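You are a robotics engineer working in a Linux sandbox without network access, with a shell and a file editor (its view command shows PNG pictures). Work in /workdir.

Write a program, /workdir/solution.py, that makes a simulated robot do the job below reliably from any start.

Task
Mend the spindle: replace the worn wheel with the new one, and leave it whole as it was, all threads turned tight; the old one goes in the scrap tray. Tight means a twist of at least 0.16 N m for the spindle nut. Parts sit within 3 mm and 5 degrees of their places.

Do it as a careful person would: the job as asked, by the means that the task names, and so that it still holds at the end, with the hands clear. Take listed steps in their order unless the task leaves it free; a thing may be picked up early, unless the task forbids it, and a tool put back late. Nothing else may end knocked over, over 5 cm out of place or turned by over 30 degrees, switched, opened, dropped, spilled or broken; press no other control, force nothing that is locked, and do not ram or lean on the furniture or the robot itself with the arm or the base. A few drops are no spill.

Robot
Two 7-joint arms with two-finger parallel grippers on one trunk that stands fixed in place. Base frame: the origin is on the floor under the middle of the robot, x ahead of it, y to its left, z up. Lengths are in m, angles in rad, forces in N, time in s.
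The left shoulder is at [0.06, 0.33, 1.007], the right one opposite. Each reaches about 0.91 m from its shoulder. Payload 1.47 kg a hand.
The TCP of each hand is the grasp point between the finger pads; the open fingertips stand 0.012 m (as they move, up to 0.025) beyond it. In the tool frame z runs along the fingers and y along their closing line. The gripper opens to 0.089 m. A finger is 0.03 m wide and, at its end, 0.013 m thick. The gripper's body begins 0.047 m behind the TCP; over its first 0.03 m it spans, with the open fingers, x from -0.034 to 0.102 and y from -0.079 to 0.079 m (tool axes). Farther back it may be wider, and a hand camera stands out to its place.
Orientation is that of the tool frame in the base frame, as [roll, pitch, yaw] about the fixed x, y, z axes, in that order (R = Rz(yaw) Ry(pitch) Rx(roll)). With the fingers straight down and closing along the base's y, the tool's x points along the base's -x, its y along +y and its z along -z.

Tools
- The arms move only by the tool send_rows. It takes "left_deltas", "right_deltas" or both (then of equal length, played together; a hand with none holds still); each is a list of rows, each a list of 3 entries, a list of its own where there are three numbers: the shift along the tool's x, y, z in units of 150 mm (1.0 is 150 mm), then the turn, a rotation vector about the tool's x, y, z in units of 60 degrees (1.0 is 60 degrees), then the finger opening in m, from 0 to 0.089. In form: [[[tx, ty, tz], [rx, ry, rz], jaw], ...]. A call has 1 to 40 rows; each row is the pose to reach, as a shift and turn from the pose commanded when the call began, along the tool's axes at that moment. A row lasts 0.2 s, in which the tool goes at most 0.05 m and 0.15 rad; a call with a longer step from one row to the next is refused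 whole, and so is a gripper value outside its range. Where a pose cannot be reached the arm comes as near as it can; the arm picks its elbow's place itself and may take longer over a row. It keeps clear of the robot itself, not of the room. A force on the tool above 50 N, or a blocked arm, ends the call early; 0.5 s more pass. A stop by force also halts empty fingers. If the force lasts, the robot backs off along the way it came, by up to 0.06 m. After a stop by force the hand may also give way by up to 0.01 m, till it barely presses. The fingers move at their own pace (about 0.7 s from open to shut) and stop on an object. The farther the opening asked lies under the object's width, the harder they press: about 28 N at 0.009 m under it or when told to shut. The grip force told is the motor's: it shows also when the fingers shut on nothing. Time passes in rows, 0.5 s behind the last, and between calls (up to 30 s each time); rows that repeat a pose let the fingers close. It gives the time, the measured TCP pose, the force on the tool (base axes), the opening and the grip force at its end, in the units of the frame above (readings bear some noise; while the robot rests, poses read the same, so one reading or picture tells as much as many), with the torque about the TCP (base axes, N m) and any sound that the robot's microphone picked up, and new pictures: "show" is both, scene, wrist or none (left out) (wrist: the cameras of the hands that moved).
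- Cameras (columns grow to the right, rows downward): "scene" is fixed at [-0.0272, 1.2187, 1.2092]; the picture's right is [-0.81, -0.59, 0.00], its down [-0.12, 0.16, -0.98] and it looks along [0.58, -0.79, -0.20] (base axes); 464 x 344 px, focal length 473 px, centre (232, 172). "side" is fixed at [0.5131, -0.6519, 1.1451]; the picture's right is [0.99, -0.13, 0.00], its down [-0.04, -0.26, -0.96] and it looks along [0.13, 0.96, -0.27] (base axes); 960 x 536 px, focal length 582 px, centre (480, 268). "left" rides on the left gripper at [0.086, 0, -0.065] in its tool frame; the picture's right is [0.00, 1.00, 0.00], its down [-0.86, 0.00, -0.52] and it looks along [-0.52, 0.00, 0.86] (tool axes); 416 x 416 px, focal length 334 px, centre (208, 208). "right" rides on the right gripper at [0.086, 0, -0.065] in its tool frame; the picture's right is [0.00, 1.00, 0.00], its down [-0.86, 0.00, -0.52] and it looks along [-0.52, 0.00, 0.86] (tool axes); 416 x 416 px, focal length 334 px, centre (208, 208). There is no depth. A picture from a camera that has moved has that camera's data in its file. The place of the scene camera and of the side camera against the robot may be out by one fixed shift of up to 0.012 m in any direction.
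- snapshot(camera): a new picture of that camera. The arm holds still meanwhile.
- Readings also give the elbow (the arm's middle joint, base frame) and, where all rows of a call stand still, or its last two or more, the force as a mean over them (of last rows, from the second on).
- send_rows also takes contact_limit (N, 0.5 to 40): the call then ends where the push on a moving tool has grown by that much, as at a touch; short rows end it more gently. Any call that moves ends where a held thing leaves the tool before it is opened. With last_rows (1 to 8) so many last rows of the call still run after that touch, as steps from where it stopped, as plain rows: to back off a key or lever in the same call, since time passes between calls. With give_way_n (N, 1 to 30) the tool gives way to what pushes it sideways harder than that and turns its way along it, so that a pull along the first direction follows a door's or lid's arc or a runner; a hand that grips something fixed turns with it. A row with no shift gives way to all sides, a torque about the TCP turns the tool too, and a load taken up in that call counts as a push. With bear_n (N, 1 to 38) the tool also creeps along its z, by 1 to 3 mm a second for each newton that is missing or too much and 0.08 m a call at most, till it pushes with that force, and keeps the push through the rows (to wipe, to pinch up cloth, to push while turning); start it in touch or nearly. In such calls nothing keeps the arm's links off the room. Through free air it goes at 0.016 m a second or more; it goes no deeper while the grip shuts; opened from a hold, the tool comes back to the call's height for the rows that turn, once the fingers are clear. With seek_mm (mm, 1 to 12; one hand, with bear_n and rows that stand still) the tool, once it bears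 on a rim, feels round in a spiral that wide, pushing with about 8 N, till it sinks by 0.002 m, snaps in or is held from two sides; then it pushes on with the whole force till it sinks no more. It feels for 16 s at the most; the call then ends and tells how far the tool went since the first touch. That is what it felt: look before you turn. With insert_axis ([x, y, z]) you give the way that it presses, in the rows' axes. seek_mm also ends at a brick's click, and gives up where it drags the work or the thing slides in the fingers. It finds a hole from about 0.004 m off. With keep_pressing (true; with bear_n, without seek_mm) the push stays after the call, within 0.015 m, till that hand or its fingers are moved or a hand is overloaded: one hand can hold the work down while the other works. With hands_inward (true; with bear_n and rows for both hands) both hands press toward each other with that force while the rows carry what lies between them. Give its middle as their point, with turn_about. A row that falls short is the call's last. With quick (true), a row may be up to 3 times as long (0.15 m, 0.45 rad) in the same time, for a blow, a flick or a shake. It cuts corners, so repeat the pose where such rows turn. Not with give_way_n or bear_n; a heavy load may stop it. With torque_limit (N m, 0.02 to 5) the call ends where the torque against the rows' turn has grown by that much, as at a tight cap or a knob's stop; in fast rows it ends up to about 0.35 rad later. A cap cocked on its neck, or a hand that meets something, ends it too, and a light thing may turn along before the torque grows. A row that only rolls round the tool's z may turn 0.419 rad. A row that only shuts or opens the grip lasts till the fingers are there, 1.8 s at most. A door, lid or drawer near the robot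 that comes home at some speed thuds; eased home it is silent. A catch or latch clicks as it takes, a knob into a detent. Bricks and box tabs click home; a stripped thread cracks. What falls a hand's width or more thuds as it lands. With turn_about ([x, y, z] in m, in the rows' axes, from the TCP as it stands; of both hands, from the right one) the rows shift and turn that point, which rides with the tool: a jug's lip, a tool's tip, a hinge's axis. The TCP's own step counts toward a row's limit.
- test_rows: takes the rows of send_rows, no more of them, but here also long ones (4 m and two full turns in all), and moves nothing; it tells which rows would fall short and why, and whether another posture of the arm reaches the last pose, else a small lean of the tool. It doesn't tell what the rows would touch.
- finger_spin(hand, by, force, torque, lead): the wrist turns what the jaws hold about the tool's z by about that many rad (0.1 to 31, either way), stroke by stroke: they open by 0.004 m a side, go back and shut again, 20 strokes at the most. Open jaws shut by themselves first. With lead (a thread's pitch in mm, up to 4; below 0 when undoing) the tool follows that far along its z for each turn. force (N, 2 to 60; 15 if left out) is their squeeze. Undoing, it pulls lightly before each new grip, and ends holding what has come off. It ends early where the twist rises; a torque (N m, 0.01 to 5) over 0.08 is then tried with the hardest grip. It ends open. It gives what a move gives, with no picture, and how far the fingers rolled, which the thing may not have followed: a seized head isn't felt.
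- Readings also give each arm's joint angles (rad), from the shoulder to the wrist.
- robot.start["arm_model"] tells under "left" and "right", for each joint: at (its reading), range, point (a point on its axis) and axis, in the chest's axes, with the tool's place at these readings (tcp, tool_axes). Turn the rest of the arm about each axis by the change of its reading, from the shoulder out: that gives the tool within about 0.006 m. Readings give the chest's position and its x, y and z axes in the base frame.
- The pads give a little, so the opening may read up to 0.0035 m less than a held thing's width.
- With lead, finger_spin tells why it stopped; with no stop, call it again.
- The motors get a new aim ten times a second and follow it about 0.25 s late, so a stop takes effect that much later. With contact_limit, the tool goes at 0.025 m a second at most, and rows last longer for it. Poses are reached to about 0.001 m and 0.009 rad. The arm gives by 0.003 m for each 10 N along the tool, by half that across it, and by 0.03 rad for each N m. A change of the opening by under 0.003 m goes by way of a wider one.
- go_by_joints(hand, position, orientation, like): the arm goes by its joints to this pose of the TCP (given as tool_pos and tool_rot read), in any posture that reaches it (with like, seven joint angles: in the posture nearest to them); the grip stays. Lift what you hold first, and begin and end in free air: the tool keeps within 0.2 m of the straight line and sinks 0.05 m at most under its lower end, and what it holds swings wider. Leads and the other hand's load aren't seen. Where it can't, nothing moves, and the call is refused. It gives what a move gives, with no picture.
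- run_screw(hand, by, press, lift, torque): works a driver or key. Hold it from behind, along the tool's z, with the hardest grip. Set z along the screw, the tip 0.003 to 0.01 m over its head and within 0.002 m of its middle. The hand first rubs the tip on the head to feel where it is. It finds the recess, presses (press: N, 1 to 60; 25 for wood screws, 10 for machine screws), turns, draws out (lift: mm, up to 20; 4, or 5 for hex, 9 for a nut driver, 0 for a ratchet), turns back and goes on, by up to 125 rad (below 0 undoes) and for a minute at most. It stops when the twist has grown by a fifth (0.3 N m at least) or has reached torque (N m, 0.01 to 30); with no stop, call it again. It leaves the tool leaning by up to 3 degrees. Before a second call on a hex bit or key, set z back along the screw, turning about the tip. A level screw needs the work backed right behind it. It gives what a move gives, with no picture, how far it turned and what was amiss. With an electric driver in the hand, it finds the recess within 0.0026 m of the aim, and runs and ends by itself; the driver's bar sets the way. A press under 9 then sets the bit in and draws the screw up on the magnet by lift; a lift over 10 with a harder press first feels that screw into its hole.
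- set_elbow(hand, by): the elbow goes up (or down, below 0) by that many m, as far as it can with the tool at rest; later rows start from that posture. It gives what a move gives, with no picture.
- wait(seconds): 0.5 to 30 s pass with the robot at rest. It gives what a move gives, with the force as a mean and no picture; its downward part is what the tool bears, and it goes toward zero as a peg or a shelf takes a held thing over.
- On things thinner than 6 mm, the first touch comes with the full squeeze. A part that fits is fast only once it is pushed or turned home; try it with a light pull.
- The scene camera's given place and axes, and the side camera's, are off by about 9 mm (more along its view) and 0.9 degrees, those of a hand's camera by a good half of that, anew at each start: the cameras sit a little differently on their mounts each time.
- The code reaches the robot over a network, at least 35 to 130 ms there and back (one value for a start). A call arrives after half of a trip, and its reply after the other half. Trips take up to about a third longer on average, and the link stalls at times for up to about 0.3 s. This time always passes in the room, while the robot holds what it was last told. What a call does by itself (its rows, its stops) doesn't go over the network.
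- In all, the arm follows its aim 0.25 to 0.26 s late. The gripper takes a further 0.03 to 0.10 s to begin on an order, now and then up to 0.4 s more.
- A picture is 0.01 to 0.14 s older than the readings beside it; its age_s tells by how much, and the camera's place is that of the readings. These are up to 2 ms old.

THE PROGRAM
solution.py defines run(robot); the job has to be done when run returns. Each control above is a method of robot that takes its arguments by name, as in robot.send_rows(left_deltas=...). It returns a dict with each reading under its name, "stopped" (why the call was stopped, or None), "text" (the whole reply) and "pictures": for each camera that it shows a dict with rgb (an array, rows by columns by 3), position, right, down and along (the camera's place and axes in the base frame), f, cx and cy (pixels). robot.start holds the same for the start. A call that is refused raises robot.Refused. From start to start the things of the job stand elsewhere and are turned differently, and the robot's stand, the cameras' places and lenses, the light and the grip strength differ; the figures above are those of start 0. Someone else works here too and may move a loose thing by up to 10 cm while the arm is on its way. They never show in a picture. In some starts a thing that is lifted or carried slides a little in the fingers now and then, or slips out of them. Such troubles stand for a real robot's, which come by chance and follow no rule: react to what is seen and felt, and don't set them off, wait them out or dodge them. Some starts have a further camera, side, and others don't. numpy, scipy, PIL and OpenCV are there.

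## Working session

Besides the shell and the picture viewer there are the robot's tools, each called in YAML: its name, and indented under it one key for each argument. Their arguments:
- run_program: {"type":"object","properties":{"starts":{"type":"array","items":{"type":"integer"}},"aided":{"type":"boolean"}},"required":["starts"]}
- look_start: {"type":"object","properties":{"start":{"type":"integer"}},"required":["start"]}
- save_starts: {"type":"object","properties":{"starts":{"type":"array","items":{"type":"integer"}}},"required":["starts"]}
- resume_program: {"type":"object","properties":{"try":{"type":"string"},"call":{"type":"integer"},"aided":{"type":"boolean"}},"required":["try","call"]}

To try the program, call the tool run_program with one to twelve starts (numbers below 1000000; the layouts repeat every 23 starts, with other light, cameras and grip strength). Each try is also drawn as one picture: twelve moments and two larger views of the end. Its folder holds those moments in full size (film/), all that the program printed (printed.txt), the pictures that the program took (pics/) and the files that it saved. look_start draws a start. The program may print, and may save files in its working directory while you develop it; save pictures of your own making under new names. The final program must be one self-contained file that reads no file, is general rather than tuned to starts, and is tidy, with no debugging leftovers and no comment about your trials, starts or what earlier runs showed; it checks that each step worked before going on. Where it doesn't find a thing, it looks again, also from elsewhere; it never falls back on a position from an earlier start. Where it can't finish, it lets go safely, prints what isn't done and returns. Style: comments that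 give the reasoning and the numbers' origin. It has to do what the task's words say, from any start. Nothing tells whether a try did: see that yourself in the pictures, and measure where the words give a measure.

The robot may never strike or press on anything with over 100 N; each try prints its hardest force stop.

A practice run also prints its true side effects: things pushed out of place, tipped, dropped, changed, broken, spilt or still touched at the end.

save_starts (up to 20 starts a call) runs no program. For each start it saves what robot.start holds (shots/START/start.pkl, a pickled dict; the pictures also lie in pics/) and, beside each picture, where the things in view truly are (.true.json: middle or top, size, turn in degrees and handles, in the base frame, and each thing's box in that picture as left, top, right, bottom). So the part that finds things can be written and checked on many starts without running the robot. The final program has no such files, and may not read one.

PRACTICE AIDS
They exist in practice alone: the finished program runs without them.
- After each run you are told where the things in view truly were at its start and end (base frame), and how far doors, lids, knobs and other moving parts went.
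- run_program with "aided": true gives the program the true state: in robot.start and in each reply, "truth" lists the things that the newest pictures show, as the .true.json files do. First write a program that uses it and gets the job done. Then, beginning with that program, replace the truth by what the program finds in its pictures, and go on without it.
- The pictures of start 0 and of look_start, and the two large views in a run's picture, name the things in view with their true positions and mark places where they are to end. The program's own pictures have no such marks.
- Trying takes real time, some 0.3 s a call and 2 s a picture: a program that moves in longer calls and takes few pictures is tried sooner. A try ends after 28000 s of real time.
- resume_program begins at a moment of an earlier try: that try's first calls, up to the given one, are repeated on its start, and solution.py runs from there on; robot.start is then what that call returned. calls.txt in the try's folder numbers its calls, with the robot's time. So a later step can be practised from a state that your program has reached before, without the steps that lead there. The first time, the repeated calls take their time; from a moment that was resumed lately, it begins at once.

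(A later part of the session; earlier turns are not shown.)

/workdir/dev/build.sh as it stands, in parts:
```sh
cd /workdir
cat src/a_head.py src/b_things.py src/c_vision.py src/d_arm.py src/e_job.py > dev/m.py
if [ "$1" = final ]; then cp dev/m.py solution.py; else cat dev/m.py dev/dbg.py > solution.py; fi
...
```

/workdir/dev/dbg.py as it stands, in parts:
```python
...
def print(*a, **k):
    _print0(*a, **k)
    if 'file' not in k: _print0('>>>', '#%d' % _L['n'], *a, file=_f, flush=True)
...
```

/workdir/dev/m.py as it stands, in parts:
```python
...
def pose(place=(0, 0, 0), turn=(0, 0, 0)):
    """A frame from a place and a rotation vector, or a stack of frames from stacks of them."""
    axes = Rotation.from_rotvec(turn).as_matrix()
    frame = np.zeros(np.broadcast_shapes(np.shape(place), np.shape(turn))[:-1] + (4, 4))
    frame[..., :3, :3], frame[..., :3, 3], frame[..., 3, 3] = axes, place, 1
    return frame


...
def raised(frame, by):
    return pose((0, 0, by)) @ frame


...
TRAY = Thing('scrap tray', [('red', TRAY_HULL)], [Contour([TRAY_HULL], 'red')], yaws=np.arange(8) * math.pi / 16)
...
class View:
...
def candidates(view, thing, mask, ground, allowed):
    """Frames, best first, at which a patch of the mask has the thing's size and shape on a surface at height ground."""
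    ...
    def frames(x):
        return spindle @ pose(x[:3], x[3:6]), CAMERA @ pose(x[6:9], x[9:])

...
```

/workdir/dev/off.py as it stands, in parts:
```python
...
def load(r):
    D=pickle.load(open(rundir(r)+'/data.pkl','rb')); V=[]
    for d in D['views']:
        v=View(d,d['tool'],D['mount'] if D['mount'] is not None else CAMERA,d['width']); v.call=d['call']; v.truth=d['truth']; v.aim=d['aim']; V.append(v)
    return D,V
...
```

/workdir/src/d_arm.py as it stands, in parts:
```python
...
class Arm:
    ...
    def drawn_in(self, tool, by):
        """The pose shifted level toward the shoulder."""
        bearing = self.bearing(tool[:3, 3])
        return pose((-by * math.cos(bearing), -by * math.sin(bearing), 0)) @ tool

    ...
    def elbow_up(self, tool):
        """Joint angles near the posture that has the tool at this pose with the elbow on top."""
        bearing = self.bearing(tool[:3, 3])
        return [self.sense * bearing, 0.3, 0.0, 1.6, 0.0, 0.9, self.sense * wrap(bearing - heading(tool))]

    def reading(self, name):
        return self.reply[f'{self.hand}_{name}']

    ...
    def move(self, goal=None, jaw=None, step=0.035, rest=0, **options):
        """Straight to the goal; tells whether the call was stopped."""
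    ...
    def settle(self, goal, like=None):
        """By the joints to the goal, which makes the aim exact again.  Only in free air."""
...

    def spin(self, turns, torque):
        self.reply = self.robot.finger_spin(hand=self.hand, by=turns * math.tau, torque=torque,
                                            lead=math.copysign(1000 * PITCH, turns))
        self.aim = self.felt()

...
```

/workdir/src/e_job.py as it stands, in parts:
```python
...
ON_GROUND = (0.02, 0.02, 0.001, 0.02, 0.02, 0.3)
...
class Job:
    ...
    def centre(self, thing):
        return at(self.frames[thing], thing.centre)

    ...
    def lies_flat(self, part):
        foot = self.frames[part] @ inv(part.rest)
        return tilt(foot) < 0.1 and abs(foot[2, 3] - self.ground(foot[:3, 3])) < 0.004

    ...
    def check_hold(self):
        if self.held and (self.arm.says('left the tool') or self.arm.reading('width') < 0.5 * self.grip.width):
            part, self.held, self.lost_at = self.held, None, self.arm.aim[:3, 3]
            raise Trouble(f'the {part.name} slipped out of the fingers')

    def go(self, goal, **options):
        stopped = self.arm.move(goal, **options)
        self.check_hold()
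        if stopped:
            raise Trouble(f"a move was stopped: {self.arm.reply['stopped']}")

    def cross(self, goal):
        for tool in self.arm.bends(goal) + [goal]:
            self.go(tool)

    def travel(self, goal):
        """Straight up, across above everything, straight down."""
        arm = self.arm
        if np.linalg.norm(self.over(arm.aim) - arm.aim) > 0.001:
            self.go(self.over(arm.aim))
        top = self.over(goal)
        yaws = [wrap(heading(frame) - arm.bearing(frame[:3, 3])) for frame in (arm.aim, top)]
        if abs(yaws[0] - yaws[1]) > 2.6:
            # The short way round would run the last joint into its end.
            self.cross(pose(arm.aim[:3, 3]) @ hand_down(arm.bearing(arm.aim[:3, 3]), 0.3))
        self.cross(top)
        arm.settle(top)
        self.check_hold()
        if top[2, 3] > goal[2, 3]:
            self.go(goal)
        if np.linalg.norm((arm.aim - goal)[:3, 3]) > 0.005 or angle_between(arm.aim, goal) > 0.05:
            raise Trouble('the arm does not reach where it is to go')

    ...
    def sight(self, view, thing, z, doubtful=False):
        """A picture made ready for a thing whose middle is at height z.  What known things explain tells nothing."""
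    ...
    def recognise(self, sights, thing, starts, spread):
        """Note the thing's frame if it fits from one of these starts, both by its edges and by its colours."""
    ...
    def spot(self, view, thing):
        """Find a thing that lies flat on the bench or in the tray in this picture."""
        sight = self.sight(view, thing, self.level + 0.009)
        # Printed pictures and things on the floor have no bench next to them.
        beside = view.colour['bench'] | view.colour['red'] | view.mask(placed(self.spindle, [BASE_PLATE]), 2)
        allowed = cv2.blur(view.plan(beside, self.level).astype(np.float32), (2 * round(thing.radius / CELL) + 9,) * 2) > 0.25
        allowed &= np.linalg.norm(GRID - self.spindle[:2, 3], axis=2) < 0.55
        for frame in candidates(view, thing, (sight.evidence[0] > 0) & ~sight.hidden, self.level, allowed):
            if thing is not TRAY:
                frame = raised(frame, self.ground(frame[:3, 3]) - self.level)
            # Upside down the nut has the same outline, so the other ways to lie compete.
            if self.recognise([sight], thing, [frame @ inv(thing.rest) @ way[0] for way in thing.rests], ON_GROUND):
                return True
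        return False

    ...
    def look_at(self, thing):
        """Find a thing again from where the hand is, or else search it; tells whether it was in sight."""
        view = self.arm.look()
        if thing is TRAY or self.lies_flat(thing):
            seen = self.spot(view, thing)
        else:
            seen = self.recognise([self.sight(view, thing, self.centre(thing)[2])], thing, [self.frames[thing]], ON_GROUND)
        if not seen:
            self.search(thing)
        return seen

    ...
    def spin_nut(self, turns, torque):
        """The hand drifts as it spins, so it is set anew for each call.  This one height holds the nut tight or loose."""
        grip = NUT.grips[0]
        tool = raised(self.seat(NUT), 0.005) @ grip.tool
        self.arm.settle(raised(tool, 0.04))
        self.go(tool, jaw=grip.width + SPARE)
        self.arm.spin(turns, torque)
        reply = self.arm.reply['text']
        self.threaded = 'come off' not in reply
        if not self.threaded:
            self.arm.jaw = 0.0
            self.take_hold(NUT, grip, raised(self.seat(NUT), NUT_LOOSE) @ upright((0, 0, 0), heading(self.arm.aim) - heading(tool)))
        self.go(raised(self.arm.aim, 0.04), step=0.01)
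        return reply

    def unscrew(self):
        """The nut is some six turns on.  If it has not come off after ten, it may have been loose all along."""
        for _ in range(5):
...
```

```bash
cd /workdir && cat dev/off.py; python3 - <<'E'
import pickle,numpy as np
for r in ('023_start4','023_start8','023_start0'):
    d=pickle.load(open(f'runs/{r}/data.pkl','rb'))
    for c in d['calls']:
        if c[1]=='finger_spin' : print(r,c[0],c[3]['left_joint angles'],c[3]['left_tool_rot'])
import glob
s=pickle.load(open(sorted(glob.glob('shots/*/start.pkl'))[0],'rb'))
print(s['arm_model']['left']['range'],s['arm_model']['right']['range']);print(s['arm_model']['left'])
E
```

```text
import sys; sys.path.insert(0,'/workdir/dev')
from m import *
import m, pickle, glob
from PIL import Image
np.set_printoptions(precision=2,suppress=True,linewidth=160)
TH={t.name:t for t in (HOOD, NUT, FLANGE, WORN_WHEEL, NEW_WHEEL, TRAY)}
def rundir(r): return glob.glob('/workdir/runs/%s*'%r)[0] if not r.startswith('/') else r
def load(r):
    D=pickle.load(open(rundir(r)+'/data.pkl','rb')); V=[]
    for d in D['views']:
        v=View(d,d['tool'],D['mount'] if D['mount'] is not None else CAMERA,d['width']); v.call=d['call']; v.truth=d['truth']; v.aim=d['aim']; V.append(v)
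    return D,V
def img(v,sc=2,txt=''):
    im=cv2.resize(v.rgb.astype(np.uint8),None,fx=sc,fy=sc,interpolation=cv2.INTER_CUBIC)
    cv2.putText(im,'#%d %s'%(v.call,txt),(3,14),0,0.5,(255,0,255),1); return im
def dots(im,uv,sc,col=(255,0,255),r=1):
    for p in uv: cv2.circle(im,tuple(np.round((p+.5)*sc-.5).astype(int).tolist()),r,col,-1)
def hulls(im,v,bodies,sc,col=(0,255,255)):
    for b in bodies: cv2.polylines(im,[np.round(cv2.convexHull(((v.project(b)+.5)*sc-.5).astype(np.float32))).astype(np.int32)],True,col,1)
def save(ims,f='/workdir/v/a.png',cols=3):
    h=max(i.shape[0] for i in ims);w=max(i.shape[1] for i in ims)
    S=np.zeros((h*((len(ims)+cols-1)//cols),w*min(cols,len(ims)),3),np.uint8)
    for k,i in enumerate(ims): S[k//cols*h:k//cols*h+i.shape[0],k%cols*w:k%cols*w+i.shape[1]]=i
    Image.fromarray(S).save(f)
def shown(v,name,frame):
    w=at(inv(frame),v.camera[:3,3]); w=w[2]/np.linalg.norm(w); return [c for c in TH[name].contours if c.seen[0]<w<=c.seen[1]]
def overlay(v,name,frame,hidden,sc=2,txt=''):
    im=img(v,sc,txt)
    for c in shown(v,name,frame):
        p,n=trace(v,c,frame,hidden); dots(im,v.project(at(frame,p)),sc,r=0 if sc<1.5 else 1)
    return im
def job_of(r):
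    D,V=load(r); s=int(rundir(r).split('start')[-1])%23
    class R: Refused=Exception
    R.start=pickle.load(open('/workdir/shots/%d/start.pkl'%s,'rb')); R.start['arm_model']=pickle.load(open('/workdir/dev/arm_model0.pkl','rb'))
    j=Job(R); j.arm=Arm(R,'right' if s in (5,13) else 'left'); j.spindle=D['spindle']; j.arm.mount=D['mount']
    views=V[:D['cal'][0]]
    j.frames={p:j.seat(p) for p in (HOOD,NUT,FLANGE,WORN_WHEEL)}
    j.fitted=set(j.frames)
    j.bench=np.any([view.plan(view.colour['bench'], j.level) for view in views], 0)
    for t in (TRAY,NEW_WHEEL): any(j.spot(v,t) for v in views[::-1])
    j.map_clutter(views)
    return j,D,V
def zoom(v,name,frame,hidden,sc=7,half=60,gain=2.0,txt=''):
    cs=shown(v,name,frame)
    im=cv2.resize(np.clip(255*(v.rgb/255)**(1/gain),0,255).astype(np.uint8),None,fx=sc,fy=sc,interpolation=cv2.INTER_CUBIC)
    for c in cs:
        p,n=trace(v,c,frame,hidden); dots(im,v.project(at(frame,p)),sc,r=1)
    p,n,f,t=match(v,cs,frame,hidden,2); dots(im,f,sc,(0,255,0),1)
    c=np.clip(v.project(frame[:3,3]),half,416-half).astype(int)
    im=im[(c[1]-half)*sc:(c[1]+half)*sc,(c[0]-half)*sc:(c[0]+half)*sc].copy()
    cv2.putText(im,'#%d %s'%(v.call,txt),(3,14),0,0.5,(255,0,255),1); return im
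def hid(f): return np.unpackbits(f[4]).reshape(416,416)>0
if __name__=='__main__':
    D,V=load(sys.argv[1]); calls=[int(x) for x in sys.argv[4:]]; sc=float(sys.argv[2]); ims=[]
    for k,v in enumerate(V):
        if v.call in calls:
            F=[f for f in D['fits'] if f[0]==k]
            if F:
                f=max(F,key=lambda f:f[-1]); ims.append(overlay(v,f[1],f[6],np.unpackbits(f[4]).reshape(v.shape)>0,sc,'%s %.2f'%(f[1],f[-1])))
            else: ims.append(img(v,sc))
    save(ims,cols=int(sys.argv[3]))
023_start4 82 [-2.351, -1.063, 1.904, 1.096, 0.974, 1.541, -0.208] [3.141, 0.0, 0.0]
023_start4 86 [-2.368, -1.077, 1.902, 1.059, 0.977, 1.564, -0.197] [-3.139, 0.015, 0.001]
023_start4 90 [-2.361, -1.066, 1.901, 1.075, 0.981, 1.56, -0.204] [3.137, 0.007, 0.001]
023_start4 94 [-2.321, -1.203, 1.656, 1.079, 1.208, 1.67, 2.71] [-3.14, 0.001, 2.97]
023_start8 82 [-2.36, -1.061, 1.916, 1.08, 0.958, 1.545, -0.202] [-3.137, 0.005, -0.003]
023_start8 86 [-2.36, -1.073, 1.901, 1.075, 0.976, 1.555, -0.209] [-3.139, 0.009, -0.009]
023_start8 90 [-2.361, -1.075, 1.901, 1.072, 0.977, 1.555, -0.204] [-3.136, 0.008, -0.003]
023_start8 94 [-2.32, -1.203, 1.656, 1.08, 1.206, 1.67, 2.709] [3.141, -0.002, 2.971]
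023_start0 82 [0.096, 0.684, 0.051, 1.206, -0.045, 1.255, 0.147] [-3.129, 0.0, -0.001]
023_start0 86 [0.096, 0.688, 0.042, 1.203, -0.031, 1.257, 0.134] [-3.139, 0.004, -0.004]
023_start0 90 [0.099, 0.691, 0.04, 1.196, -0.031, 1.267, 0.133] [-3.134, 0.011, -0.008]
023_start0 94 [0.403, 0.721, -0.443, 1.208, 0.3, 1.278, 2.766] [-3.14, 0.001, 2.794]
023_start0 237 [-0.216, 0.737, 0.532, 1.229, -0.365, 1.264, -2.84] [-3.14, 0.005, 3.134]
023_start0 241 [-2.351, -1.175, 1.698, 1.157, 1.154, 1.618, -0.358] [-3.137, -0.001, -0.007]
023_start0 245 [-2.358, -1.115, 1.792, 1.169, 1.066, 1.559, -0.312] [-3.14, -0.003, 0.018]Traceback (most recent call last):
  File "<stdin>", line 8, in <module>
KeyError: 'arm_model'
```

```bash
cd /workdir && for r in 0 10 13 14; do echo == $r; grep -v "finger_spin\|touch'\]$" runs/023_start$r/log.txt | grep -i "false\|search\|>>>\|REFUSED\|out of reach\|wrong\|cpu\|snap\|seek" | sed -e 's/  */ /g' | cut -c1-230; done
```

```text
== 0
 #37 spot new wheel False [] err [-629. -422. -740.] true [0.629, 0.422, 0.748] tilt 0/0.0 age 0
 #59 spot dust hood False [0.18, 0.0, 0.1] err [-662. -573. -757.5] true [0.639, 0.573, 0.755] tilt 17/0.0 age 0
#59 search ['dust hood']
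 #73 send_rows {} [0.6532, 0.4877, 0.999] 0.0401 [-0.4, 0.8, 0.4] ['left hand out of reach, approached as far as the arm can: row 2 (row 2: joint 1, 5 at its end (1 is at the shoulder); short by 0.022 m and 0.087 rad)']
 #179 send_rows {'bear_n': 6, 'seek_mm': 4} [0.7079, 0.2507, 0.879] 0.0581 [0.2, -0.1, 0.2] ['the left tool went since the first touch: [-0.0007, -0.0001, 0.0001]', 'stopped in row 3 (left hand): it sank and bears again, or is hel
 #204 send_rows {'bear_n': 6, 'seek_mm': 4} [0.7027, 0.2504, 0.8964] 0.0375 [0.6, 1.3, 0.0] ['the left tool went since the first touch: [-0.0012, -0.0001, 0.0]', 'stopped in row 3 (left hand): it sank and bears again, or is held f
 #228 send_rows {'bear_n': 6, 'seek_mm': 4} [0.7046, 0.2514, 0.9178] 0.0322 [0.6, 0.4, -0.4] ['the left tool went since the first touch: [-0.0004, 0.0, 0.0]', 'stopped in row 3 (left hand): it sank and bears again, or is held from
 #268 send_rows {'bear_n': 12, 'seek_mm': 3} [0.7412, 0.2492, 0.939] 0.0282 [-0.9, -0.1, -0.5] ['the left tool went since the first touch: [-0.0004, -0.0004, -0.0008]', 'heard: snap', 'stopped in row 3 (left hand): it sank and bea
calls 276 cpu 20
== 10
 #37 spot new wheel False [] err [-666. -455. -740.] true [0.666, 0.455, 0.748] tilt 0/0.0 age 0
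 #37 spot new wheel False [] err [-666. -455. -740.] true [0.666, 0.455, 0.748] tilt 0/0.0 age 0
 #59 spot dust hood False [0.21, 0.0, 0.19] err [-651. -603. -757.5] true [0.628, 0.603, 0.755] tilt 17/0.0 age 0
#59 search ['dust hood']
 #73 send_rows {} [0.65, 0.5324, 1.0009] 0.0398 [0.6, -0.2, -0.4] ['left hand out of reach, approached as far as the arm can: row 2 (row 2: the arm is stretched; short by 0.009 m and 0.035 rad)']
>>> #166 Trying again: the new wheel slipped out of the fingers.
#169 search ['new wheel']
 #182 send_rows {} [0.6763, 0.3951, 1.0036] 0.0888 [0.8, -0.4, -0.8] ['left hand out of reach, approached as far as the arm can: row 3 (row 3: the arm is stretched; short by 0.024 m and 0.087 rad)']
>>> #192 Trying again: the fingers met something over the new wheel.
 #219 send_rows {'bear_n': 6, 'seek_mm': 4} [0.7039, 0.1998, 0.8791] 0.0562 [-0.4, 0.3, 0.2] ['the left tool went since the first touch: [-0.0007, -0.0001, -0.0002]', 'stopped in row 3 (left hand): it sank and bears again, or is h
 #244 send_rows {'bear_n': 6, 'seek_mm': 4} [0.705, 0.1997, 0.8993] 0.0381 [0.5, 0.4, 1.5] ['the left tool went since the first touch: [-0.0008, 0.0004, 0.0]', 'stopped in row 3 (left hand): it sank and bears again, or is held fro
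 #294 spot dust hood False [0.14, 0.07, 0.09] err [-651. -603. -757.5] true [0.628, 0.603, 0.755] tilt 17/0.0 age 0
#294 search ['dust hood']
 #316 spot dust hood False [0.14, 0.06, 0.08] err [-651. -603. -757.5] true [0.628, 0.603, 0.755] tilt 17/0.0 age 0
#316 search ['dust hood']
calls 358 cpu 36
== 13
 #37 spot new wheel False [] err [-882. 285. -740.] true [0.882, -0.285, 0.748] tilt 0/0.0 age 0
 #223 send_rows {'bear_n': 6, 'seek_mm': 4} [0.7109, -0.2855, 0.9193] 0.0307 [-0.7, 0.0, 0.1] ['the right tool went since the first touch: [-0.0007, -0.0001, -0.0045]', 'stopped in row 3 (right hand): it sank and bears again, or i
 #263 send_rows {'bear_n': 12, 'seek_mm': 3} [0.735, -0.3123, 0.9384] 0.0279 [-0.8, -0.3, 0.1] ['the right tool went since the first touch: [-0.0009, -0.0004, -0.009]', 'heard: snap', 'stopped in row 3 (right hand): it sank and be
calls 271 cpu 20
== 14
 #37 spot new wheel False [] err [-671. -435. -740.] true [0.671, 0.435, 0.748] tilt 0/0.0 age 0
 #37 spot new wheel False [] err [-671. -435. -740.] true [0.671, 0.435, 0.748] tilt 0/0.0 age 0
 #37 spot new wheel False [] err [-671. -435. -740.] true [0.671, 0.435, 0.748] tilt 0/0.0 age 0
 #37 spot new wheel False [] err [-671. -435. -740.] true [0.671, 0.435, 0.748] tilt 0/0.0 age 0
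 #37 spot new wheel False [] err [-671. -435. -740.] true [0.671, 0.435, 0.748] tilt 0/0.0 age 0
 #37 spot new wheel False [] err [-671. -435. -740.] true [0.671, 0.435, 0.748] tilt 0/0.0 age 0
 #37 spot new wheel False [] err [-671. -435. -740.] true [0.671, 0.435, 0.748] tilt 0/0.0 age 0
 #37 spot new wheel False [] err [-671. -435. -740.] true [0.671, 0.435, 0.748] tilt 0/0.0 age 0
 #164 send_rows {'bear_n': 6, 'seek_mm': 4} [0.7041, 0.2005, 0.8767] 0.058 [0.0, 0.0, 0.0] ['the left tool went since the first touch: [-0.0008, 0.0001, -0.0225]', 'stopped in row 3 (left hand): it sank and bears again, or is held
 #189 send_rows {'bear_n': 6, 'seek_mm': 4} [0.7056, 0.1995, 0.8953] 0.038 [-0.1, -0.1, 1.4] ['the left tool went since the first touch: [0.001, 0.0001, -0.0001]', 'stopped in row 3 (left hand): it sank and bears again, or is held
>>> #204 Trying again: the spindle nut slipped out of the fingers.
#207 search ['spindle nut']
 #220 send_rows {} [0.6602, 0.2909, 1.0042] 0.0888 [-0.1, 0.7, 0.6] ['left hand out of reach, approached as far as the arm can: row 3 (row 3: the arm is stretched; short by 0.014 m and 0.052 rad)']
 #241 send_rows {'bear_n': 6, 'seek_mm': 4} [0.7039, 0.2002, 0.9178] 0.0318 [-0.8, 0.8, 0.2] ['the left tool went since the first touch: [-0.0003, -0.0001, -0.0003]', 'stopped in row 3 (left hand): it sank and bears again, or is h
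 #268 spot dust hood False [0.17, 0.08, 0.21] err [-660. -580. -757.5] true [0.637, 0.58, 0.755] tilt 17/0.0 age 0
#268 search ['dust hood']
 #290 spot dust hood False [0.17, 0.07, 0.22] err [-660. -580. -757.5] true [0.637, 0.58, 0.755] tilt 17/0.0 age 0
#290 search ['dust hood']
 #325 send_rows {'bear_n': 12, 'seek_mm': 3} [0.7409, 0.2015, 0.9387] 0.0282 [0.5, -0.8, 1.6] ['the left tool went since the first touch: [-0.0029, 0.0008, -0.0107]', 'heard: snap', 'stopped in row 3 (left hand): it sank and bears
calls 333 cpu 31
```

```bash
cd /workdir && python3 - <<'E'
import pickle,numpy as np
np.set_printoptions(precision=2,suppress=True,linewidth=160)
d=pickle.load(open('runs/023_start4/data.pkl','rb'))
for c in d['calls']:
    if c[1] not in('wait','snapshot') and c[0]<84: print(c[0],c[1][:5],np.array(c[3]['left_joint angles']),np.array(c[3]['left_tool_pos']),np.array(c[3]['left_tool_rot']),np.array(c[3]['left_elbow']))
print(pickle.load(open('dev/arm_model0.pkl','rb'))['left']['range'])
E
```

```text
1 send_ [ 1.18 -0.57 -0.45  1.87 -0.24  1.79 -2.4 ] [0.34 0.2  1.18] [-3.14  0.   -3.14] [0.04 0.45 1.28]
2 go_by [ 0.31 -0.07 -0.13  1.92 -0.    0.84 -1.2 ] [0.61 0.23 1.09] [-2.72 -0.16 -1.41] [0.09 0.33 1.3 ]
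5 send_ [ 0.23  0.57 -0.04  1.2   0.02  1.28 -2.31] [0.7 0.2 1. ] [-3.07  0.06 -2.5 ] [0.26 0.29 1.23]
8 send_ [ 0.36  0.26 -0.18  1.61  0.06  0.98 -1.13] [0.67 0.2  1.04] [-2.87 -0.14 -1.32] [0.18 0.3  1.28]
11 send_ [ 0.43  0.59 -0.35  1.23  0.21  1.25 -0.11] [0.7  0.2  0.99] [ 3.14 -0.1  -0.2 ] [0.25 0.26 1.22]
14 send_ [ 0.56  0.17 -0.36  2.08  0.18  0.3  -0.13] [0.67 0.21 0.97] [ 3.14 -0.6  -0.2 ] [0.15 0.29 1.29]
17 send_ [ 0.51  0.62 -0.49  1.19  0.3   1.3   0.95] [0.7 0.2 1. ] [ 3.05 -0.04  0.9 ] [0.25 0.25 1.22]
20 send_ [ 0.84  0.33 -0.76  1.6   0.29  1.    2.12] [0.67 0.21 1.04] [2.91 0.2  2.07] [0.18 0.25 1.27]
23 send_ [ 0.78  0.18 -0.6   1.97  0.2   0.54  1.16] [0.66 0.21 1.  ] [ 2.66 -0.13  1.12] [0.15 0.28 1.29]
26 send_ [ 0.33  0.12 -0.68  1.78  0.36  0.78 -0.54] [0.65 0.5  1.09] [-3.14 -0.54 -0.01] [0.14 0.34 1.29]
29 send_ [ 0.54  0.   -0.48  1.91 -0.05  0.69  0.09] [0.65 0.3  1.09] [-3.14 -0.54 -0.01] [0.11 0.33 1.3 ]
32 send_ [ 0.7   0.18 -0.3   1.69 -0.22  0.79  0.53] [0.65 0.1  1.09] [-3.14 -0.54 -0.01] [0.15 0.28 1.29]
35 send_ [ 0.85  0.63 -0.21  1.02 -0.24  1.1   0.76] [ 0.65 -0.1   1.09] [-3.14 -0.54 -0.01] [0.21 0.18 1.21]
38 send_ [ 0.13  0.79  0.03  0.88  0.12  1.36 -0.91] [0.74 0.2  0.98] [ 3.14 -0.18 -1.04] [0.3  0.3  1.18]
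39 go_by [ 0.12  0.76  0.03  0.93  0.12  1.35 -0.92] [0.74 0.2  0.98] [ 3.14 -0.18 -1.04] [0.3  0.3  1.18]
40 send_ [ 0.12  0.74  0.03  0.99  0.12  1.29 -0.93] [0.74 0.2  0.97] [ 3.14 -0.18 -1.04] [0.29 0.3  1.19]
41 send_ [ 0.12  0.74  0.03  1.01  0.12  1.28 -0.93] [0.74 0.2  0.96] [ 3.14 -0.18 -1.04] [0.29 0.3  1.19]
42 send_ [ 0.12  0.76  0.04  1.06  0.12  1.22 -0.93] [0.74 0.2  0.94] [ 3.14 -0.18 -1.04] [0.3  0.3  1.18]
43 send_ [ 0.12  0.76  0.04  1.06  0.12  1.22 -0.93] [0.74 0.2  0.94] [ 3.14 -0.18 -1.05] [0.3  0.3  1.18]
44 send_ [ 0.12  0.77  0.04  0.9   0.12  1.36 -0.92] [0.74 0.2  0.99] [ 3.14 -0.18 -1.04] [0.3  0.3  1.18]
45 send_ [ 0.04  0.32 -0.34  1.74 -0.1   0.75 -0.15] [0.67 0.52 0.98] [-2.89 -0.31  0.01] [0.2  0.34 1.27]
46 go_by [ 0.04  0.32 -0.34  1.72 -0.1   0.76 -0.15] [0.67 0.52 0.98] [-2.89 -0.31  0.01] [0.2  0.34 1.27]
49 send_ [ 0.04  0.33 -0.34  1.72 -0.1   0.76 -0.15] [0.67 0.52 0.98] [-2.89 -0.31  0.01] [0.2  0.34 1.27]
50 go_by [ 0.04  0.33 -0.34  1.72 -0.1   0.76 -0.15] [0.67 0.52 0.98] [-2.89 -0.31  0.01] [0.2  0.34 1.27]
51 send_ [ 0.01  0.56 -0.31  1.89 -0.07  0.36 -0.11] [0.67 0.52 0.82] [-2.89 -0.31  0.01] [0.26 0.35 1.23]
54 send_ [ 0.02  0.6  -0.31  1.87 -0.07  0.34 -0.1 ] [0.67 0.52 0.8 ] [-2.88 -0.3   0.01] [0.27 0.34 1.22]
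55 send_ [ 0.01  0.63 -0.31  1.87 -0.07  0.32 -0.09] [0.67 0.52 0.79] [-2.88 -0.3   0.01] [0.27 0.34 1.22]
56 send_ [ 0.01  0.63 -0.3   1.86 -0.07  0.33 -0.1 ] [0.67 0.52 0.79] [-2.88 -0.3   0.01] [0.27 0.35 1.21]
57 send_ [ 0.02  0.51 -0.32  1.85 -0.08  0.46 -0.11] [0.67 0.52 0.85] [-2.88 -0.3   0.01] [0.25 0.34 1.24]
60 send_ [ 0.02  0.33 -0.33  1.7  -0.1   0.78 -0.16] [0.67 0.52 0.99] [-2.88 -0.3   0.01] [0.2  0.34 1.27]
61 send_ [-0.39  0.18 -0.25  1.91  0.81  0.8  -0.72] [0.6  0.61 1.  ] [ 2.68 -0.49  0.52] [0.15 0.38 1.29]
62 go_by [-0.38  0.17 -0.24  1.93  0.82  0.78 -0.73] [0.59 0.6  1.  ] [ 2.68 -0.49  0.52] [0.14 0.38 1.29]
65 send_ [-0.59 -0.24  0.42  2.39  2.52 -0.04 -2.39] [0.52 0.47 0.99] [ 3.14 -0.95  0.29] [0.05 0.3  1.3 ]
66 go_by [-0.64 -0.23  0.46  2.38  2.56 -0.04 -2.41] [0.52 0.47 0.99] [ 3.14 -0.95  0.29] [0.06 0.3  1.3 ]
69 send_ [-2.75 -0.72  2.64  1.09  2.9  -1.   -2.81] [0.66 0.39 1.  ] [-2.68 -0.49  0.05] [0.28 0.27 1.2 ]
70 go_by [-2.73 -0.7   2.63  1.12  2.9  -0.98 -2.8 ] [0.66 0.39 1.  ] [-2.67 -0.49  0.05] [0.27 0.27 1.2 ]
73 send_ [-3.05 -0.91  2.79  0.63  3.08 -1.24 -3.  ] [0.67 0.43 1.  ] [-2.83 -0.42  0.14] [0.32 0.32 1.15]
74 go_by [-2.77 -0.9   1.9   1.16  0.92  1.39 -0.4 ] [0.71 0.52 1.01] [-3.14 -0.21  0.29] [0.3  0.29 1.18]
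77 send_ [-2.41 -1.    1.98  1.01  0.89  1.57 -0.15] [0.71 0.2  0.95] [-3.14 -0.    0.01] [0.28 0.19 1.15]
78 go_by [-2.4  -1.    1.97  1.02  0.89  1.57 -0.16] [0.71 0.2  0.95] [-3.14 -0.    0.01] [0.28 0.19 1.15]
79 send_ [-2.39 -1.01  1.97  1.04  0.89  1.55 -0.16] [0.71 0.2  0.94] [-3.14 -0.    0.01] [0.28 0.19 1.15]
80 go_by [-2.41 -1.    1.97  1.    0.88  1.58 -0.15] [0.7  0.2  0.96] [-3.14 -0.    0.01] [0.28 0.19 1.15]
81 send_ [-2.37 -1.03  1.98  1.09  0.91  1.5  -0.18] [0.71 0.2  0.92] [-3.14 -0.    0.01] [0.28 0.18 1.14]
82 finge [-2.35 -1.06  1.9   1.1   0.97  1.54 -0.21] [0.7  0.2  0.92] [3.14 0.   0.  ] [0.28 0.18 1.13]
83 send_ [-2.4  -1.03  1.89  1.    0.95  1.63 -0.17] [0.7  0.2  0.96] [3.14 0.   0.  ] [0.28 0.19 1.14]
[[-3.05433, 3.05433], [-2.02458, 2.05949], [-3.05433, 3.05433], [-0.05236, 3.15905], [-3.05433, 3.05433], [-1.65806, 3.10669], [-3.05433, 3.05433]]
```

```bash
cd /workdir/dev && OMP_NUM_THREADS=1 python3 off.py 023_start4 1.5 2 53 59 && cp ../v/a.png ../v/b.png
```

```text
(no output)
```

View /workdir/v/b.png

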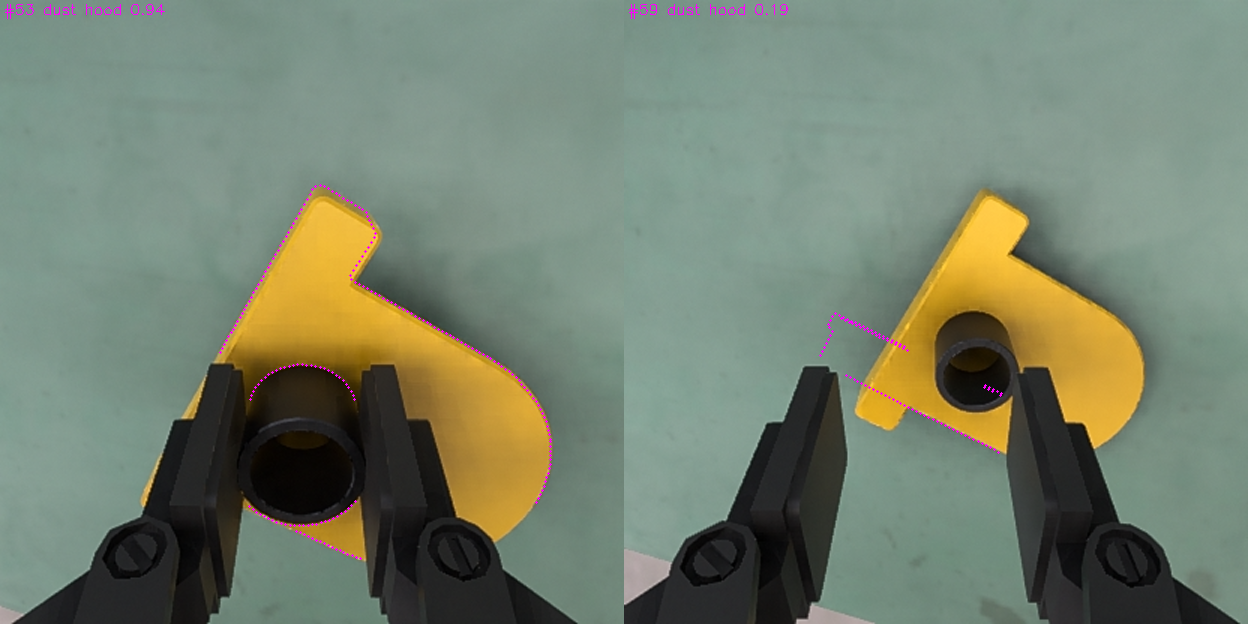

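```bash
cd /workdir && cat dev/ed.py && python3 - <<'E'
import sys; sys.path.insert(0,'dev')
from ed import *
import re
def rep(f,a,b):
    s=open(f).read(); assert s.count(a)==1,(f,a,s.count(a)); open(f,'w').write(s.replace(a,b))
rep('src/d_arm.py','''    def spin(self, turns, torque):''','''    def restore_posture(self, goal):
        """Settle with the elbow on top.  Where the arm has flipped a pair of joints, the hand may sink 5 cm as they flip back."""
        if np.abs(self.reading('joint angles') - np.array(self.elbow_up(goal)))[[0, 2, 4]].max() > math.pi / 2:
            self.move(self.drawn_in(raised(self.aim, 0.05), 0.05))
            clear = self.drawn_in(raised(goal, 0.05), 0.05)
            self.settle(clear, self.elbow_up(clear))
        self.settle(goal, self.elbow_up(goal))

    def unwind(self):
        """Roll the hand back to the middle of its last joint's range."""
        self.move(self.aim @ pose(turn=(0, 0, -self.sense * self.reading('joint angles')[6])))

    def spin(self, turns, torque):''')
rep('src/e_job.py','''        self.cross(top)
        arm.settle(top)
''','''        self.cross(top)
        arm.restore_posture(top)
''')
rep('src/e_job.py','''        self.go(raised(self.arm.aim, 0.04), step=0.01)
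        return reply
''','''        self.go(raised(self.arm.aim, 0.04), step=0.01)
        self.arm.unwind()
        self.check_hold()
        return reply
''')
rep('src/e_job.py','''        if thing is TRAY or self.lies_flat(thing):
            seen = self.spot(view, thing)
        else:
            seen = self.recognise([self.sight(view, thing, self.centre(thing)[2])], thing, [self.frames[thing]], ON_GROUND)
        if not seen:
''','''        seen = ((thing is TRAY or self.lies_flat(thing)) and self.spot(view, thing)
                or self.recognise([self.sight(view, thing, self.centre(thing)[2])], thing, [self.frames[thing]], ON_GROUND))
        if not seen:
''')
rep('src/e_job.py','''candidates(view, thing, (sight.evidence[0] > 0) & ~sight.hidden, self.level, allowed):''','''candidates(view, thing, np.where(sight.hidden, 0.5, sight.evidence[0] > 0), self.level, allowed):''')
E
cat dev/t_reg.py; bash dev/build.sh
```

```text
def sub(f,a,b,n=1):
    f='/workdir/src/'+f if not f.startswith('/') else f
    s=open(f).read(); assert s.count(a)>=1,(f,a)
    assert n!=1 or s.count(a)==1,(f,a,s.count(a))
    open(f,'w').write(s.replace(a,b))
def between(f,a,b,new):
    f='/workdir/src/'+f if not f.startswith('/') else f
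    s=open(f).read(); i=s.index(a); j=s.index(b,i) if b else len(s)
    open(f,'w').write(s[:i]+new+s[j:])
"""replay of the recorded normal looks: acceptance and error against the truth"""
from off import *
import multiprocessing as mp
C={'dust hood': (-0.023, 0, -0.0025), 'spindle nut': (0, 0, 0.01), 'clamp flange': (0, 0, 0.005)}
def one(r):
    j,D,V=job_of(r); out=[]; base=dict(j.frames); done=set(); last={}
    for f in D['fits']:
        k,name,start,spread=f[:4]
        if (k,name) in done or k<D['cal'][0] or name not in TH: continue
        done.add((k,name)); v=V[k]; part=TH[name]; t=v.truth.get(name)
        if t is None or part is TRAY: continue
        j.frames={TRAY:base[TRAY]}; j.held=None
        for n,q in v.truth.items():
            if n in TH and n!=name and TH[n] not in(TRAY,HOOD) and q['tilt']==0: j.frames[TH[n]]=pose(np.array(q['centre'])-C.get(n,(0,0,.008)))
        c=C.get(name,(0,0,.008)); tr=np.array(t['centre'])
        if spread[0]==0.02:
            kind='spot'; ok=j.spot(v,part); fr=j.frames.get(part); S=[j.sight(v,part,j.level+.009)]
            if not ok: fr,sh=fit(S,part,f[6],ON_GROUND)
        elif spread[0]==0.001:
            kind='spin'; frames=[raised(j.seat(part),by) for by in (0.0,NUT_LOOSE)]; S=[j.sight(v,part,at(frames[0],part.centre)[2])]
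            ok=j.recognise(S,part,frames,ON_SPINDLE); fr=j.frames.get(part)
            if not ok: fr,sh=fit(S,part,frames[0],ON_SPINDLE)
        else:
            kind='hold'; j.held=part; j.in_hand=inv(v.tool)@start; ok=j.measure_hold(v); fr=v.tool@j.in_hand; j.held=None; S=[j.sight(v,part,2)]
        sh=fit(S if kind!='hold' else [Sight(v,v.hidden())],part,fr,(1e-4,)*6,0)[1]
        ay,no=votes(S,part,fr[None])[:,0]
        out.append((kind,name,r,v.call,ok,sh,ay,no,(at(fr,c)-tr)*1000,math.degrees(tilt(fr)),t['tilt']))
    return out
if __name__=='__main__':
    cv2.setNumThreads(1)
    runs=[x.split('/')[-2] for p in sys.argv[1:] for x in sorted(glob.glob('/workdir/runs/%s*/data.pkl'%p))]
    with mp.Pool(2) as p: R=sum(p.map(one,['/workdir/runs/'+r for r in runs]),[])
    pickle.dump(R,open('/tmp/reg.pkl','wb'))
    for kind in ('spot','spin','hold'):
        for name in TH:
            X=[x for x in R if x[0]==kind and x[1]==name]; G=[x for x in X if x[4] and np.abs(x[8]).max()<5]
            if G:
                e=np.array([x[8] for x in G]); print(kind,name[:9],len(G),'/',len(X),'share>=%.2f aye>=%.2f no/aye<=%.2f'%(min(x[5] for x in G),min(x[6] for x in G),max(x[7]/max(x[6],.01) for x in G)),'mean',e.mean(0).round(1),'sd',e.std(0).round(1),'tilt max %.1f'%max(abs(x[9]-x[10]) for x in G))
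            for x in X:
                if not(x[4] and np.abs(x[8]).max()<5): print('    ',x[2][-11:],x[3],x[4],'%.2f %.2f %.2f'%x[5:8],x[8].round(),'%.0f/%d'%x[9:])
1638 solution.py
```

```bash
cd /workdir/dev && OMP_NUM_THREADS=1 timeout 560 python3 t_reg.py 023 021 2>&1 | cut -c1-170
```

```text
spot dust hood 125 / 129 share>=0.89 aye>=1.00 no/aye<=0.09 mean [ 0.5  0.  -0.5] sd [0.7 0.6 0.8] tilt max 1.0
     021_start11 362 False 0.93 1.16 0.06 [ 1.  1. -0.] 17/17
     /021_start7 258 False 0.93 1.24 0.04 [ 0. -1. -1.] 17/17
     /021_start7 362 False 0.94 1.23 0.06 [ 1.  0. -0.] 17/17
     /021_start7 388 False 0.93 1.23 0.03 [ 0.  0. -0.] 17/17
spot spindle n 33 / 48 share>=0.89 aye>=0.95 no/aye<=0.08 mean [ 0.  -0.2 -0.4] sd [0.7 0.6 0.7] tilt max 0.2
     /021_start9 228 False 0.33 0.66 0.41 [-128.  328.   -7.] 0/90
     /021_start9 232 True 0.93 0.44 0.03 [ 4. -7. -1.] 90/90
     /021_start9 237 False 0.42 0.64 0.47 [-2. -5. -7.] 0/90
     /021_start9 250 True 0.81 0.67 0.00 [-0. -8. -7.] 0/90
     /021_start9 255 False 0.37 0.65 0.45 [-1. -5. -7.] 0/90
     /021_start9 268 True 0.87 0.45 0.03 [ 4. -7. -1.] 90/90
     /021_start9 273 False 0.43 0.65 0.45 [-2. -5. -7.] 0/90
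     /021_start9 286 True 0.78 0.70 0.01 [-0. -8. -7.] 0/90
     /021_start9 291 False 0.26 0.96 0.12 [-130.   -7.   -7.] 0/90
     /021_start9 304 True 0.75 0.45 0.03 [ 4. -8. -1.] 90/90
     /021_start9 309 False 0.39 0.65 0.44 [-2. -5. -7.] 0/90
     /021_start9 322 True 0.75 0.45 0.03 [ 4. -6. -1.] 90/90
     /021_start9 327 False 0.39 0.66 0.45 [-3. -5. -7.] 0/90
     /021_start9 340 True 0.67 0.50 0.03 [ 4. -6. -1.] 90/90
     /021_start9 347 False 0.15 0.00 1.06 [ -47. -107.   -3.] 0/90
spot clamp fla 30 / 30 share>=0.93 aye>=1.19 no/aye<=0.11 mean [ 0.4  0.3 -0. ] sd [0.7 0.4 0.8] tilt max 0.9
spot worn whee 15 / 15 share>=0.90 aye>=0.99 no/aye<=0.27 mean [ 0.1  0.  -0.5] sd [0.6 0.6 0.9] tilt max 0.4
spot new wheel 23 / 23 share>=0.79 aye>=1.02 no/aye<=0.08 mean [-0.2  0.  -0.4] sd [0.6 0.6 0.8] tilt max 0.6
spin dust hood 7 / 13 share>=0.93 aye>=0.94 no/aye<=0.06 mean [ 0.4  0.1 -0.5] sd [0.4 0.3 0.7] tilt max 0.4
     021_start10 51 False 0.11 0.00 1.24 [ 102. -427.  163.] 0/17
     021_start10 288 False 0.10 0.00 1.21 [  35. -195.  159.] 1/17
     021_start14 273 False 0.12 0.00 1.20 [ 115. -205.  160.] 1/17
     /021_start8 57 False 0.07 0.00 1.26 [ 108. -194.  154.] 2/17
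     /021_start8 297 False 0.12 0.00 1.21 [  34. -193.  165.] 1/17
     /021_start8 318 False 0.11 0.00 1.20 [ 123. -194.  164.] 1/17
spin spindle n 29 / 38 share>=0.89 aye>=0.15 no/aye<=0.19 mean [ 0.1  0.1 -0.3] sd [0.4 0.3 0.9] tilt max 0.6
     021_start10 203 False 0.54 0.00 0.67 [ -29. -167.  126.] 1/0
     /021_start9 224 False 0.49 0.00 0.65 [ 78. 158. 121.] 1/90
     /021_start9 242 False 0.57 0.00 0.58 [ 78. 159. 121.] 0/90
     /021_start9 260 False 0.51 0.00 0.60 [ 78. 160. 121.] 1/90
     /021_start9 278 False 0.56 0.00 0.63 [ 78. 158. 122.] 0/90
     /021_start9 296 False 0.49 0.00 0.64 [ 78. 158. 121.] 1/90
     /021_start9 314 False 0.55 0.00 0.62 [ 78. 158. 122.] 0/90
     /021_start9 332 False 0.53 0.00 0.62 [ 78. 160. 121.] 0/90
     /021_start9 352 False 0.53 0.00 0.61 [ 78. 157. 121.] 1/90
spin clamp fla 14 / 15 share>=0.96 aye>=0.31 no/aye<=0.29 mean [1.  0.1 0.8] sd [0.3 0.6 0.9] tilt max 1.2
     021_start14 184 False 0.63 0.00 0.89 [129. 141. 131.] 1/0
spin new wheel 15 / 16 share>=0.78 aye>=0.36 no/aye<=0.28 mean [ 0.2  0.2 -0.7] sd [0.5 0.4 0.9] tilt max 0.6
     /021_start8 163 False 0.29 0.00 1.06 [ -59. -224.  107.] 0/0
hold dust hood 72 / 75 share>=0.72 aye>=0.53 no/aye<=0.18 mean [ 0.4 -0.1 -0.7] sd [0.7 0.8 1.1] tilt max 2.9
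     023_start14 273 True 0.96 1.29 0.06 [ 1. -2. -6.] 16/17
     023_start14 295 True 0.98 1.29 0.05 [ 1. -1. -6.] 15/17
     /023_start8 64 True 0.85 1.30 0.07 [-0. -3. -5.] 13/17
hold spindle n 30 / 30 share>=0.89 aye>=0.61 no/aye<=0.50 mean [-0.2  0.  -0.4] sd [0.6 0.6 1. ] tilt max 4.4
hold clamp fla 29 / 29 share>=0.83 aye>=0.75 no/aye<=0.29 mean [ 0.2  0.2 -0.3] sd [0.8 0.6 1.2] tilt max 2.9
hold worn whee 15 / 15 share>=0.88 aye>=0.85 no/aye<=0.26 mean [-0.2  0.4 -0.4] sd [0.6 0.5 0.8] tilt max 1.3
hold new wheel 16 / 16 share>=0.84 aye>=0.52 no/aye<=0.60 mean [-0.4  0.  -0.7] sd [0.5 0.4 1. ] tilt max 172.4
```

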